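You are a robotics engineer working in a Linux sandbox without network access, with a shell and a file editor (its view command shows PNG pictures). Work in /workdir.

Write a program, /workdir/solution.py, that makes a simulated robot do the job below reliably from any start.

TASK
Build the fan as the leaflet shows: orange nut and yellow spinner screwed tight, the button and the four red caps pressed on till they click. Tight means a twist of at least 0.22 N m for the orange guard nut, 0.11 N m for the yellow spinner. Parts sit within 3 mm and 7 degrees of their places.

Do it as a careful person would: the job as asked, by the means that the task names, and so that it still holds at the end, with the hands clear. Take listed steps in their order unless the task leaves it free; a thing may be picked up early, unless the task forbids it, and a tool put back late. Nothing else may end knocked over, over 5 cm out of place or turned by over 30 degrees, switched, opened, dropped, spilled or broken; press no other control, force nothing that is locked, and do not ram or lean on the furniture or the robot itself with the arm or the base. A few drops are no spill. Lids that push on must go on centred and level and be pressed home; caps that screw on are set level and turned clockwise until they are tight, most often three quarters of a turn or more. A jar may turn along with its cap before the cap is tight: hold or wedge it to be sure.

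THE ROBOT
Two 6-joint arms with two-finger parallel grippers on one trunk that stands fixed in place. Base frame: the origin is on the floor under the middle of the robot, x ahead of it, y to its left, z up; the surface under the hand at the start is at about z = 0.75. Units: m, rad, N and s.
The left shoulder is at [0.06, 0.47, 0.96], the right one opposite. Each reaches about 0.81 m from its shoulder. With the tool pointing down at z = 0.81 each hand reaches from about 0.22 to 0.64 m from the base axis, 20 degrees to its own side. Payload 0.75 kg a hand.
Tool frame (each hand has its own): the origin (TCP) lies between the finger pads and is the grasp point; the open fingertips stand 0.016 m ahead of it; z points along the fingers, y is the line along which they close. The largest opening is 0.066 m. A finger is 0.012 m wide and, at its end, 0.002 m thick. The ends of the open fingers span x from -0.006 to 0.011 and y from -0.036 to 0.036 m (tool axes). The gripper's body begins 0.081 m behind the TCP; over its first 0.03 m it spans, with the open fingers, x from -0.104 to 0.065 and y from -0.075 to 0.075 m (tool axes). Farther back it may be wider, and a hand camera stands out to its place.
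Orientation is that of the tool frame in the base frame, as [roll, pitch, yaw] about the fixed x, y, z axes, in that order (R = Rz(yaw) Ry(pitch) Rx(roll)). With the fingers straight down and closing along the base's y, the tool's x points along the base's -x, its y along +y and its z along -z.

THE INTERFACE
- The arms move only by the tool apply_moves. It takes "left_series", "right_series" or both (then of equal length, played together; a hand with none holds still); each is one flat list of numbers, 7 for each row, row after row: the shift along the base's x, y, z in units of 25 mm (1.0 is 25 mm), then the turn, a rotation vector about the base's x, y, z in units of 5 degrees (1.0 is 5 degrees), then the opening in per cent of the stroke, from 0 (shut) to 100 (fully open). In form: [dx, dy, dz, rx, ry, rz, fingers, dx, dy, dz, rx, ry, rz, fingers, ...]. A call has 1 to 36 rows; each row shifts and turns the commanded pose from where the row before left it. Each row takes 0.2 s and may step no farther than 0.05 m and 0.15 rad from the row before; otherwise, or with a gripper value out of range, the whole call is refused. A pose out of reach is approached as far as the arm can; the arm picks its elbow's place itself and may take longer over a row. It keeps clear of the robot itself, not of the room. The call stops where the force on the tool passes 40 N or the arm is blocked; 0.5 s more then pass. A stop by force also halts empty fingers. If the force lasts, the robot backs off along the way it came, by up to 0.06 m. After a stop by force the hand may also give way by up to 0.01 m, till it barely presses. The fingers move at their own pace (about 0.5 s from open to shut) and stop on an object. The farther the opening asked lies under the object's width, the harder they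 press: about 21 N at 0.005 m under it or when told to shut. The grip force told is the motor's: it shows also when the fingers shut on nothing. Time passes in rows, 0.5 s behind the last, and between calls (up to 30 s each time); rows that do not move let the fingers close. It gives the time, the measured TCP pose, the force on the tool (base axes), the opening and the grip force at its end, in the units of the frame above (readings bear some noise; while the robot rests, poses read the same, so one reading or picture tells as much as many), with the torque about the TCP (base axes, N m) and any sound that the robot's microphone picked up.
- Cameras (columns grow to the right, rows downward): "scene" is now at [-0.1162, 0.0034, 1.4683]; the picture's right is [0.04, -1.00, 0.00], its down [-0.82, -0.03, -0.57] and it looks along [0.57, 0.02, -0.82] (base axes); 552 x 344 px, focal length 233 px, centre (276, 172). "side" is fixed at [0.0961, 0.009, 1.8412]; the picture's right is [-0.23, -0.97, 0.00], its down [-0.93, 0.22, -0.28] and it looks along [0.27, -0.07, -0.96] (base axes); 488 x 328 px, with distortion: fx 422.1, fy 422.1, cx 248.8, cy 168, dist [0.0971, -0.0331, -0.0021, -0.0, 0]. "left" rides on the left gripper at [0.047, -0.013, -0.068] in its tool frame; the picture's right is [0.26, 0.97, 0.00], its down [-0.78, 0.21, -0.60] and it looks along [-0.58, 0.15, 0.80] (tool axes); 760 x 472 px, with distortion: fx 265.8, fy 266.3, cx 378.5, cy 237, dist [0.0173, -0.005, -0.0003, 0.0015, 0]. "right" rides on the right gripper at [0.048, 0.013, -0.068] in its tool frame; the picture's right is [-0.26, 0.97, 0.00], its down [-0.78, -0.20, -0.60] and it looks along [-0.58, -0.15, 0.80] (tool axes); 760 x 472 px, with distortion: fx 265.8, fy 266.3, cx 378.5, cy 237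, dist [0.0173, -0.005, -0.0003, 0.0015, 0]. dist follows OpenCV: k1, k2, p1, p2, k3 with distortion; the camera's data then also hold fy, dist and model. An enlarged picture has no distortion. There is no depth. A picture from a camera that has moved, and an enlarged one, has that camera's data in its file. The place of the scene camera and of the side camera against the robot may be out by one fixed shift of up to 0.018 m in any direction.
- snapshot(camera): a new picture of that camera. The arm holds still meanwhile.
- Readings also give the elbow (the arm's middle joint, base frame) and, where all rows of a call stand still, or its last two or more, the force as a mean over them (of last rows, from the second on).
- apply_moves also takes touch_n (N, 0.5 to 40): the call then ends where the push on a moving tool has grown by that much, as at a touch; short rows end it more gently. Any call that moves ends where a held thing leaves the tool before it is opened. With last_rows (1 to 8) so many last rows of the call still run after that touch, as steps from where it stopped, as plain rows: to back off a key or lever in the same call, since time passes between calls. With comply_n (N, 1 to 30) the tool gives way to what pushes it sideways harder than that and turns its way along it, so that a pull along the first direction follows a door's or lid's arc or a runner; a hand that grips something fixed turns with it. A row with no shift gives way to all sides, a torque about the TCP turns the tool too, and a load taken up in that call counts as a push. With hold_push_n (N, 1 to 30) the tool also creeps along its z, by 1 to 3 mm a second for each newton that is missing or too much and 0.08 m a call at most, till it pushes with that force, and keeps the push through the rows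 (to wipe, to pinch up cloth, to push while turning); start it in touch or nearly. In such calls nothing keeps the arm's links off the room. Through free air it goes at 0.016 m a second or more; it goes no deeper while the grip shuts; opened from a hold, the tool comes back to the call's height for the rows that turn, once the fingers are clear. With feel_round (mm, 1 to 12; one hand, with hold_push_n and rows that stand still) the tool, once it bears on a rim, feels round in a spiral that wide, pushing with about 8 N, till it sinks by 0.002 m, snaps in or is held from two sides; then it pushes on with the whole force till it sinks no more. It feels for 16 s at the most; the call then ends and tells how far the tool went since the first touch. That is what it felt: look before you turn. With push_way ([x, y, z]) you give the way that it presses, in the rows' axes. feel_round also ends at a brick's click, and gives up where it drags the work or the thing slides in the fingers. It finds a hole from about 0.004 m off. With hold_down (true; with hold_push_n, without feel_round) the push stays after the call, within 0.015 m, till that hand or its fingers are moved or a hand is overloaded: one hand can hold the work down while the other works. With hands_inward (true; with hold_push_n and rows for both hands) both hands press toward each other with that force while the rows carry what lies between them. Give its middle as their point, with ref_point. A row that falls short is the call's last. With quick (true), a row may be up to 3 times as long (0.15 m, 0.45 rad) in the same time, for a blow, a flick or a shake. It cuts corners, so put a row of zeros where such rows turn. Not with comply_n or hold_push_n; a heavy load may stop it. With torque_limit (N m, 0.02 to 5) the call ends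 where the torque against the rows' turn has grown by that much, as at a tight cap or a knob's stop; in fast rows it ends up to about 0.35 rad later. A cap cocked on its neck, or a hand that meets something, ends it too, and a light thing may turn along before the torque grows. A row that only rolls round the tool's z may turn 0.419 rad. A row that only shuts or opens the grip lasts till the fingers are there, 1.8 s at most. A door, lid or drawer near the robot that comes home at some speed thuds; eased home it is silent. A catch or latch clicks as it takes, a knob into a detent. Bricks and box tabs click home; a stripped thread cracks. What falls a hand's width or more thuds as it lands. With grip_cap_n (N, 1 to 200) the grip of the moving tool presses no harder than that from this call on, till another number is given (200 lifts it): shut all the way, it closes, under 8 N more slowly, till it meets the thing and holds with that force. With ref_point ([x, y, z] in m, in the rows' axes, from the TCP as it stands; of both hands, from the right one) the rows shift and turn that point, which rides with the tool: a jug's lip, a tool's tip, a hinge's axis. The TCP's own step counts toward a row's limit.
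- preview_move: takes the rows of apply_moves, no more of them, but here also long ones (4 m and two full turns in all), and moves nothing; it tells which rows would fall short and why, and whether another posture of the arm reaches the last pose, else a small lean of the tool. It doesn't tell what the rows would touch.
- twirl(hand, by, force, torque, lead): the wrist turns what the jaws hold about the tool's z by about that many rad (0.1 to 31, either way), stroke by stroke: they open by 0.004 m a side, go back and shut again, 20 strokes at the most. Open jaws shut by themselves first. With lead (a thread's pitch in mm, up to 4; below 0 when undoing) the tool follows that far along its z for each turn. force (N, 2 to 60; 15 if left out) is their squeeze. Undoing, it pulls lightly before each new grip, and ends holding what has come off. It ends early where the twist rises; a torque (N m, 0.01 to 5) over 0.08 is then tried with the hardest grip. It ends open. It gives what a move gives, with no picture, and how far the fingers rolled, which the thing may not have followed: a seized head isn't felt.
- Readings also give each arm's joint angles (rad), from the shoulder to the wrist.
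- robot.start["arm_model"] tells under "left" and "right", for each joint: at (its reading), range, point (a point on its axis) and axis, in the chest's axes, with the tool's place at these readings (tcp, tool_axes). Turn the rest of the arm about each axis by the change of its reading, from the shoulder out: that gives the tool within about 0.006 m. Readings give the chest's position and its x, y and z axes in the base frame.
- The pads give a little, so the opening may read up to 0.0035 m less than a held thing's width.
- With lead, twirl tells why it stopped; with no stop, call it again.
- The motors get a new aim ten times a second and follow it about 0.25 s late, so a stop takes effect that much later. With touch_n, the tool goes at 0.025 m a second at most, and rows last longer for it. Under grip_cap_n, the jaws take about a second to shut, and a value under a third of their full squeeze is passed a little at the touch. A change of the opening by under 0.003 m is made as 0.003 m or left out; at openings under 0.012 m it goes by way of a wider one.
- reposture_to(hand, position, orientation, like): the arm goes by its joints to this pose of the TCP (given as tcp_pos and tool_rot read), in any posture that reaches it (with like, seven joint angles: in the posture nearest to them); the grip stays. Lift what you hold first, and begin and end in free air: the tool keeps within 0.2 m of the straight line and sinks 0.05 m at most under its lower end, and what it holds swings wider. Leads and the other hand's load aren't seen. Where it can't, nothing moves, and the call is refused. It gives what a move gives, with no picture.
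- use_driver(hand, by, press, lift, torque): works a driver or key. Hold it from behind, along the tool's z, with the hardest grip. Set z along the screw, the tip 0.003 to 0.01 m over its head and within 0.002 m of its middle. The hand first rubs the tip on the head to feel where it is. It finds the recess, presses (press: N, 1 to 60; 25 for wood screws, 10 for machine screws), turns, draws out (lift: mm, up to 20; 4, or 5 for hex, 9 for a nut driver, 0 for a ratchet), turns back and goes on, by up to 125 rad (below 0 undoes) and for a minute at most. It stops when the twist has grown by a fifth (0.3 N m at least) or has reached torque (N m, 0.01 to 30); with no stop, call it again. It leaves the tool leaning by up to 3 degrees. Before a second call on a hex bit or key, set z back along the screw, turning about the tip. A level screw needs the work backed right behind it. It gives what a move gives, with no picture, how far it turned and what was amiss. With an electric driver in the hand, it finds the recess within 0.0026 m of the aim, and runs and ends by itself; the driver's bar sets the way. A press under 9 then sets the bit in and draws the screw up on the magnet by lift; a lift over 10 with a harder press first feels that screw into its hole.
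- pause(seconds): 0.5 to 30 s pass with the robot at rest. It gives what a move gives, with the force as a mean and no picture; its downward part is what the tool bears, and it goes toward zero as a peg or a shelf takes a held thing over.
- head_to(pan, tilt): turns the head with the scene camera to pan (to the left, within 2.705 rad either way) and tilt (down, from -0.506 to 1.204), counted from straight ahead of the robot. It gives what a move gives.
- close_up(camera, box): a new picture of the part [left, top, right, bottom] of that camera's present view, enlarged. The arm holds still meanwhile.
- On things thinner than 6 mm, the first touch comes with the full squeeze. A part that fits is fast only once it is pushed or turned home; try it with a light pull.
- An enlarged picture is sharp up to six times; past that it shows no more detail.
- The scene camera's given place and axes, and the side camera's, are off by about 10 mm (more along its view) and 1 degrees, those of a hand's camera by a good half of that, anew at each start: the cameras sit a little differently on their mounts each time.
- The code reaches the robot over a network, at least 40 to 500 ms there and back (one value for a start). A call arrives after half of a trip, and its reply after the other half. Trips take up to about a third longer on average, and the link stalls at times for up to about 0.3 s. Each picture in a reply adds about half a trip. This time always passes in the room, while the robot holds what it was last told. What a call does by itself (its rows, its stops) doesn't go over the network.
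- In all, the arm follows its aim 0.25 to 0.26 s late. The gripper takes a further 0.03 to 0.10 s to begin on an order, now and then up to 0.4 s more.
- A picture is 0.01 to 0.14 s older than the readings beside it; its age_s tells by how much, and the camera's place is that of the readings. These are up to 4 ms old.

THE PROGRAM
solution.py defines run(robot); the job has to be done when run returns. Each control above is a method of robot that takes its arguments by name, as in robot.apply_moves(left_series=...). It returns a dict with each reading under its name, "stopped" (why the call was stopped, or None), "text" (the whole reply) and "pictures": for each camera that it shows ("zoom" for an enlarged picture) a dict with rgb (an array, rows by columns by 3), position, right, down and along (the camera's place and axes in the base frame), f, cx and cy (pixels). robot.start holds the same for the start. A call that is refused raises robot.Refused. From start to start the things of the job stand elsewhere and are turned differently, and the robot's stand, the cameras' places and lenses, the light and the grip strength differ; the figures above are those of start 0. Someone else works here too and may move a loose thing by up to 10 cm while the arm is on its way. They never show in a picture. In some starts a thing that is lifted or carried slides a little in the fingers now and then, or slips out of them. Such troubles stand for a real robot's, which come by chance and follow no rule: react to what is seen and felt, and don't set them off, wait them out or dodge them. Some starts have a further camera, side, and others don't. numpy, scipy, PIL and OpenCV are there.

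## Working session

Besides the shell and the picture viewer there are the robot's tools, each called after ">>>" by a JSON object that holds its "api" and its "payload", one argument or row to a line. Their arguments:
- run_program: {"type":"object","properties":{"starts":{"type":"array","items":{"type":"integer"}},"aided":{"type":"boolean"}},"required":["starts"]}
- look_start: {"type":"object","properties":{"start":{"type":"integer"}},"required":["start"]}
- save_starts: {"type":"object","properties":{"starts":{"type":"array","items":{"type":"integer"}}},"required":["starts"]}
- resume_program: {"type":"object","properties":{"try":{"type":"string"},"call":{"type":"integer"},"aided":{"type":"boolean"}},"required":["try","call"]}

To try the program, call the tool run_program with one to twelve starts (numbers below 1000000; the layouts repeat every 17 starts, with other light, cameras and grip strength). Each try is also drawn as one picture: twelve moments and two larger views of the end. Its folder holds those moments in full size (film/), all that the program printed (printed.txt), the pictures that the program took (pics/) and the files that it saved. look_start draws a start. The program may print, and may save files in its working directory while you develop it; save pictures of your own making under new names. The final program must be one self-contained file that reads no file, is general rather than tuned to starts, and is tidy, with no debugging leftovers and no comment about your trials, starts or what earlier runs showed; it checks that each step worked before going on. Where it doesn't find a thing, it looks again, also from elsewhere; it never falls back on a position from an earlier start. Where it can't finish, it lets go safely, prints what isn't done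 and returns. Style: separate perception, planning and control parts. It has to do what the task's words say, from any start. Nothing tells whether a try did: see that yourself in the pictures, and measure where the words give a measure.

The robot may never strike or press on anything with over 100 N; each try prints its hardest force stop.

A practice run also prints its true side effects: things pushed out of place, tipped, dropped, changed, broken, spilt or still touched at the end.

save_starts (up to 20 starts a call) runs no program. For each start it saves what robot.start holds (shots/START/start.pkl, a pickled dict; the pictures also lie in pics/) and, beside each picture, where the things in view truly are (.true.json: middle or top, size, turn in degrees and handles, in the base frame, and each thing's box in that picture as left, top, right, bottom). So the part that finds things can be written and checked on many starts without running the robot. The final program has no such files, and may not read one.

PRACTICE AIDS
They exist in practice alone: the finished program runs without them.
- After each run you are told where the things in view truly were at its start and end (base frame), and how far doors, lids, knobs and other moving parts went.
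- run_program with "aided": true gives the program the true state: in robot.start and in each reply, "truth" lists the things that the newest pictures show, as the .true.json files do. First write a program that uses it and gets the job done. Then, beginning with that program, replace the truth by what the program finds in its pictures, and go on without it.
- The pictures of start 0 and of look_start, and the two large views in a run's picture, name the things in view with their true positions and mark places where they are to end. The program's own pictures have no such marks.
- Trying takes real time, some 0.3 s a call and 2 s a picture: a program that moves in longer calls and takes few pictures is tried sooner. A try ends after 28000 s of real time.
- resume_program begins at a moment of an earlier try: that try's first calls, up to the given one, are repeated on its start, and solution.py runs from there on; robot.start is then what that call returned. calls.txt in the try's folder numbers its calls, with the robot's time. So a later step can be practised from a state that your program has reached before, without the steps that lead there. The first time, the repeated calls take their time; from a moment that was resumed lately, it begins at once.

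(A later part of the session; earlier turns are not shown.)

View /workdir/tmp/m.png

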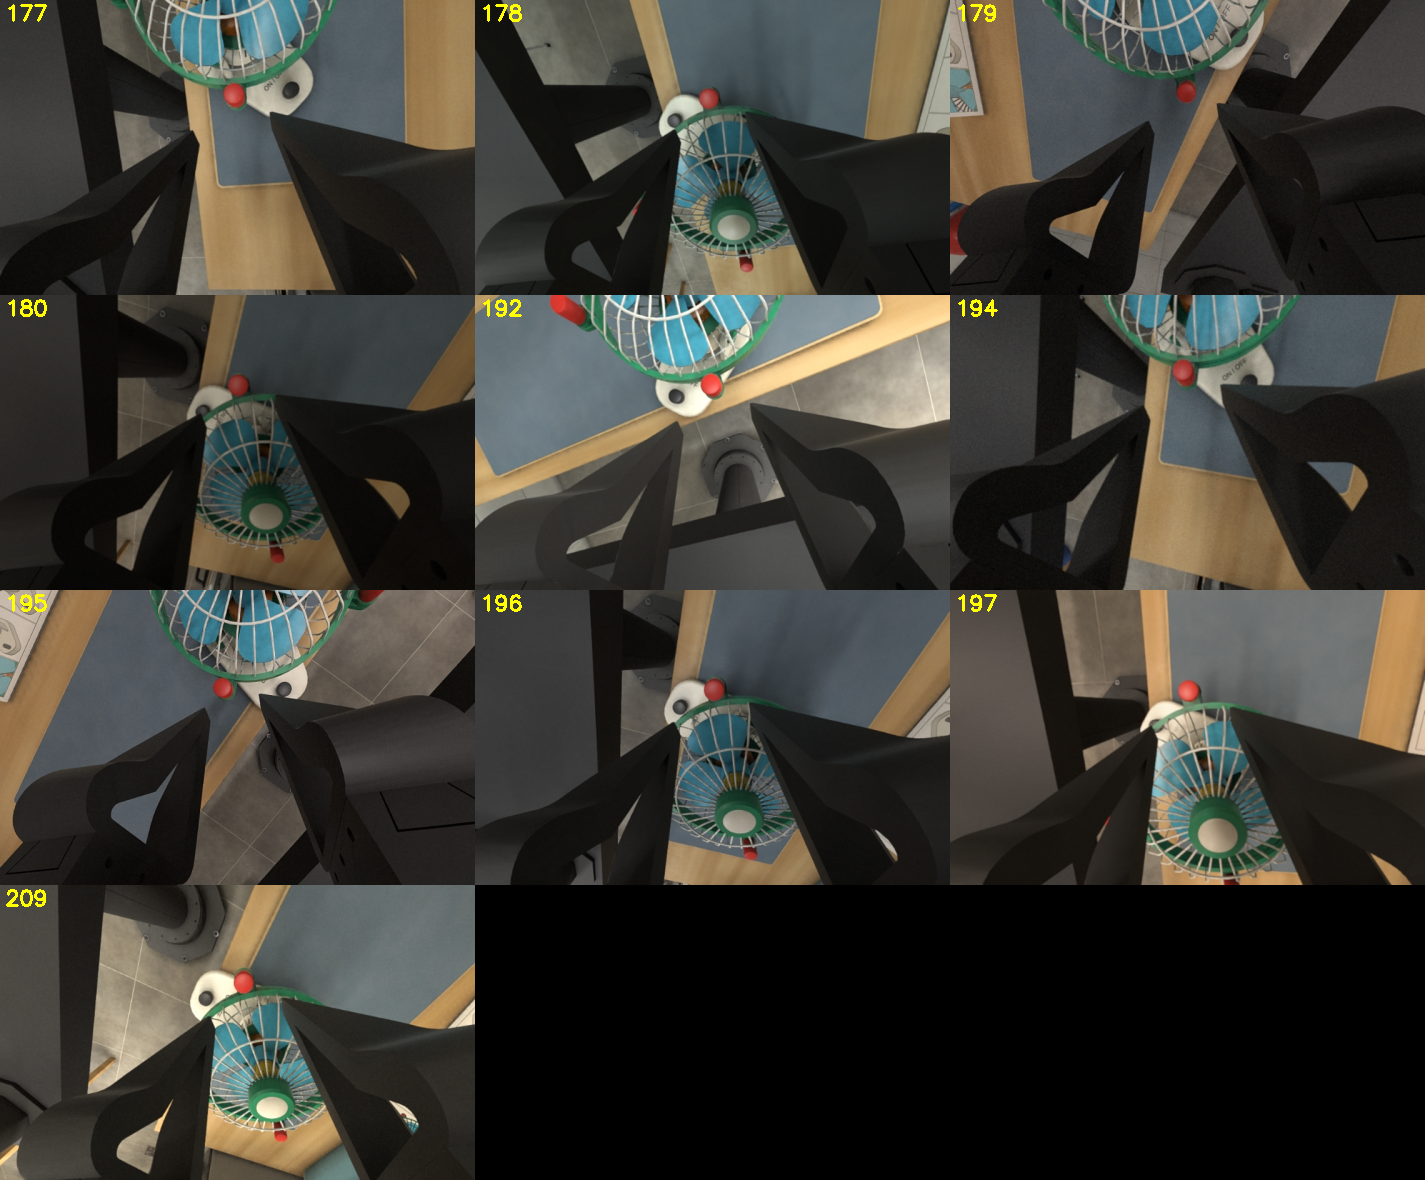

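View /workdir/tmp/m2.png

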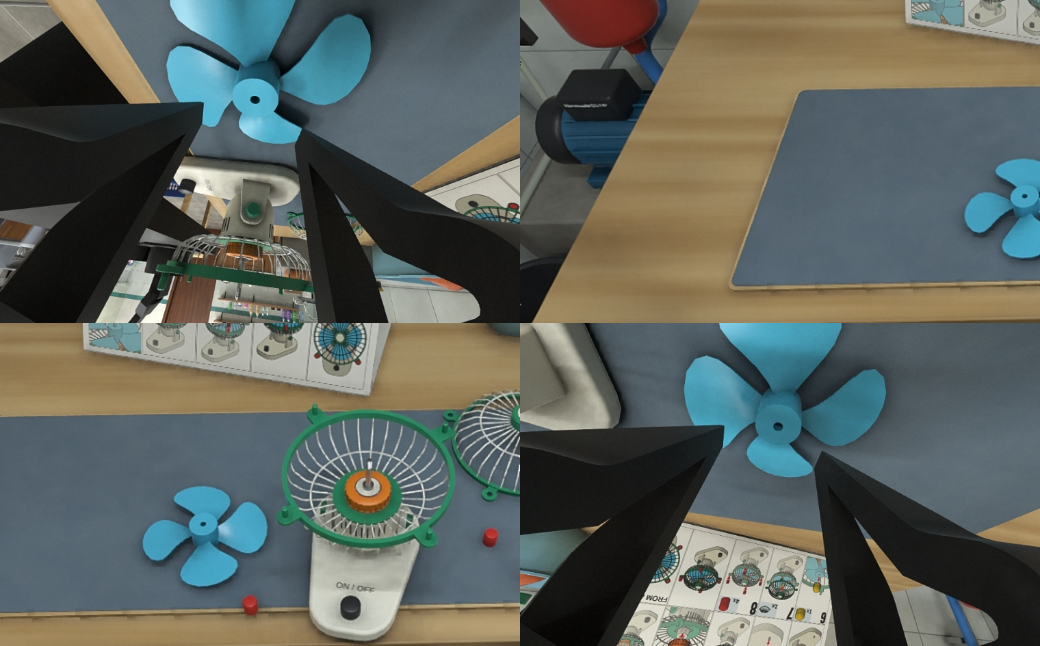

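View /workdir/runs/089_start209/film.png

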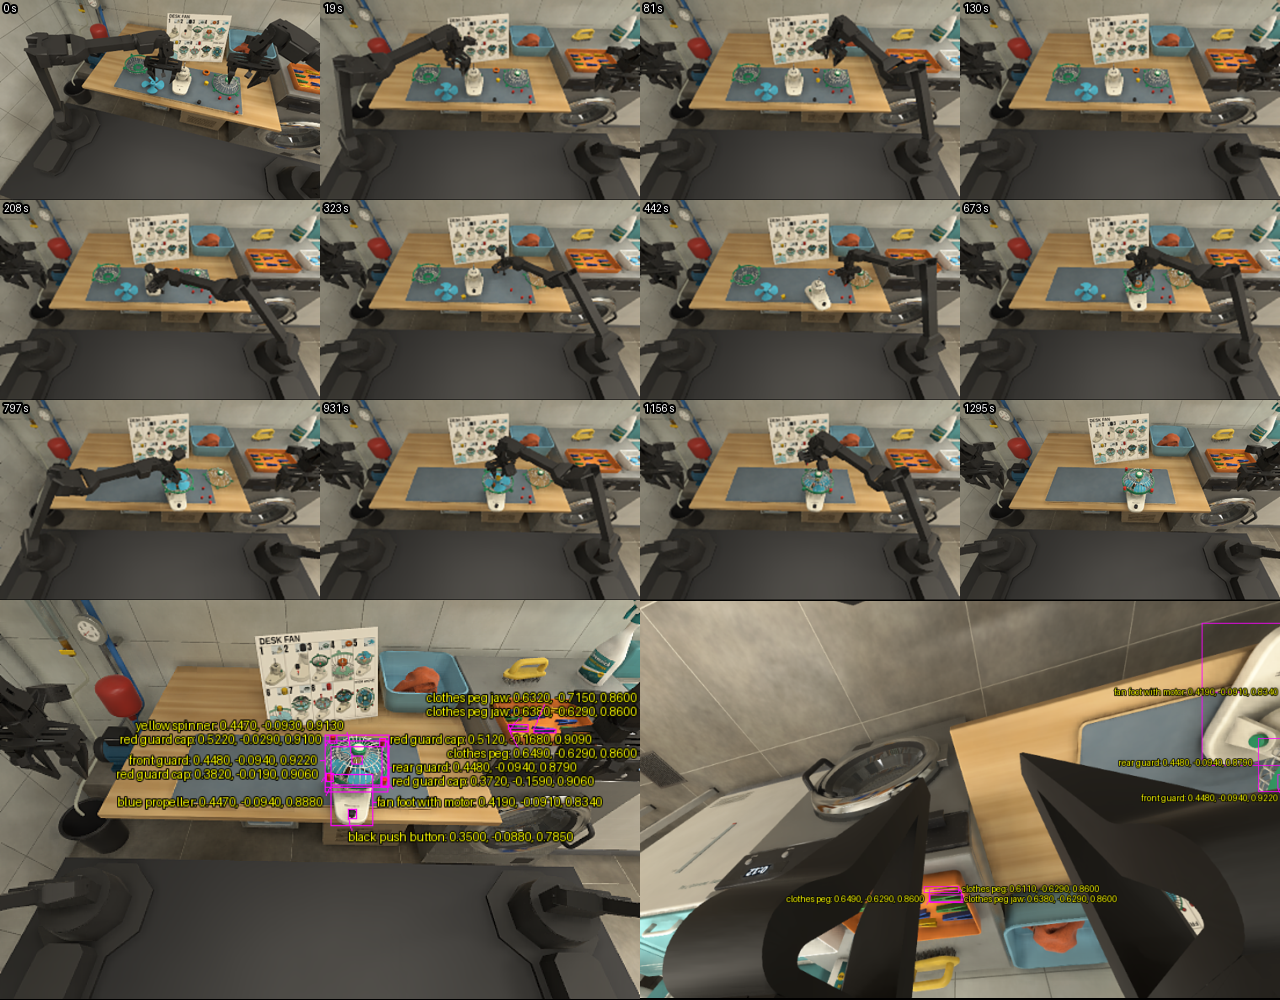

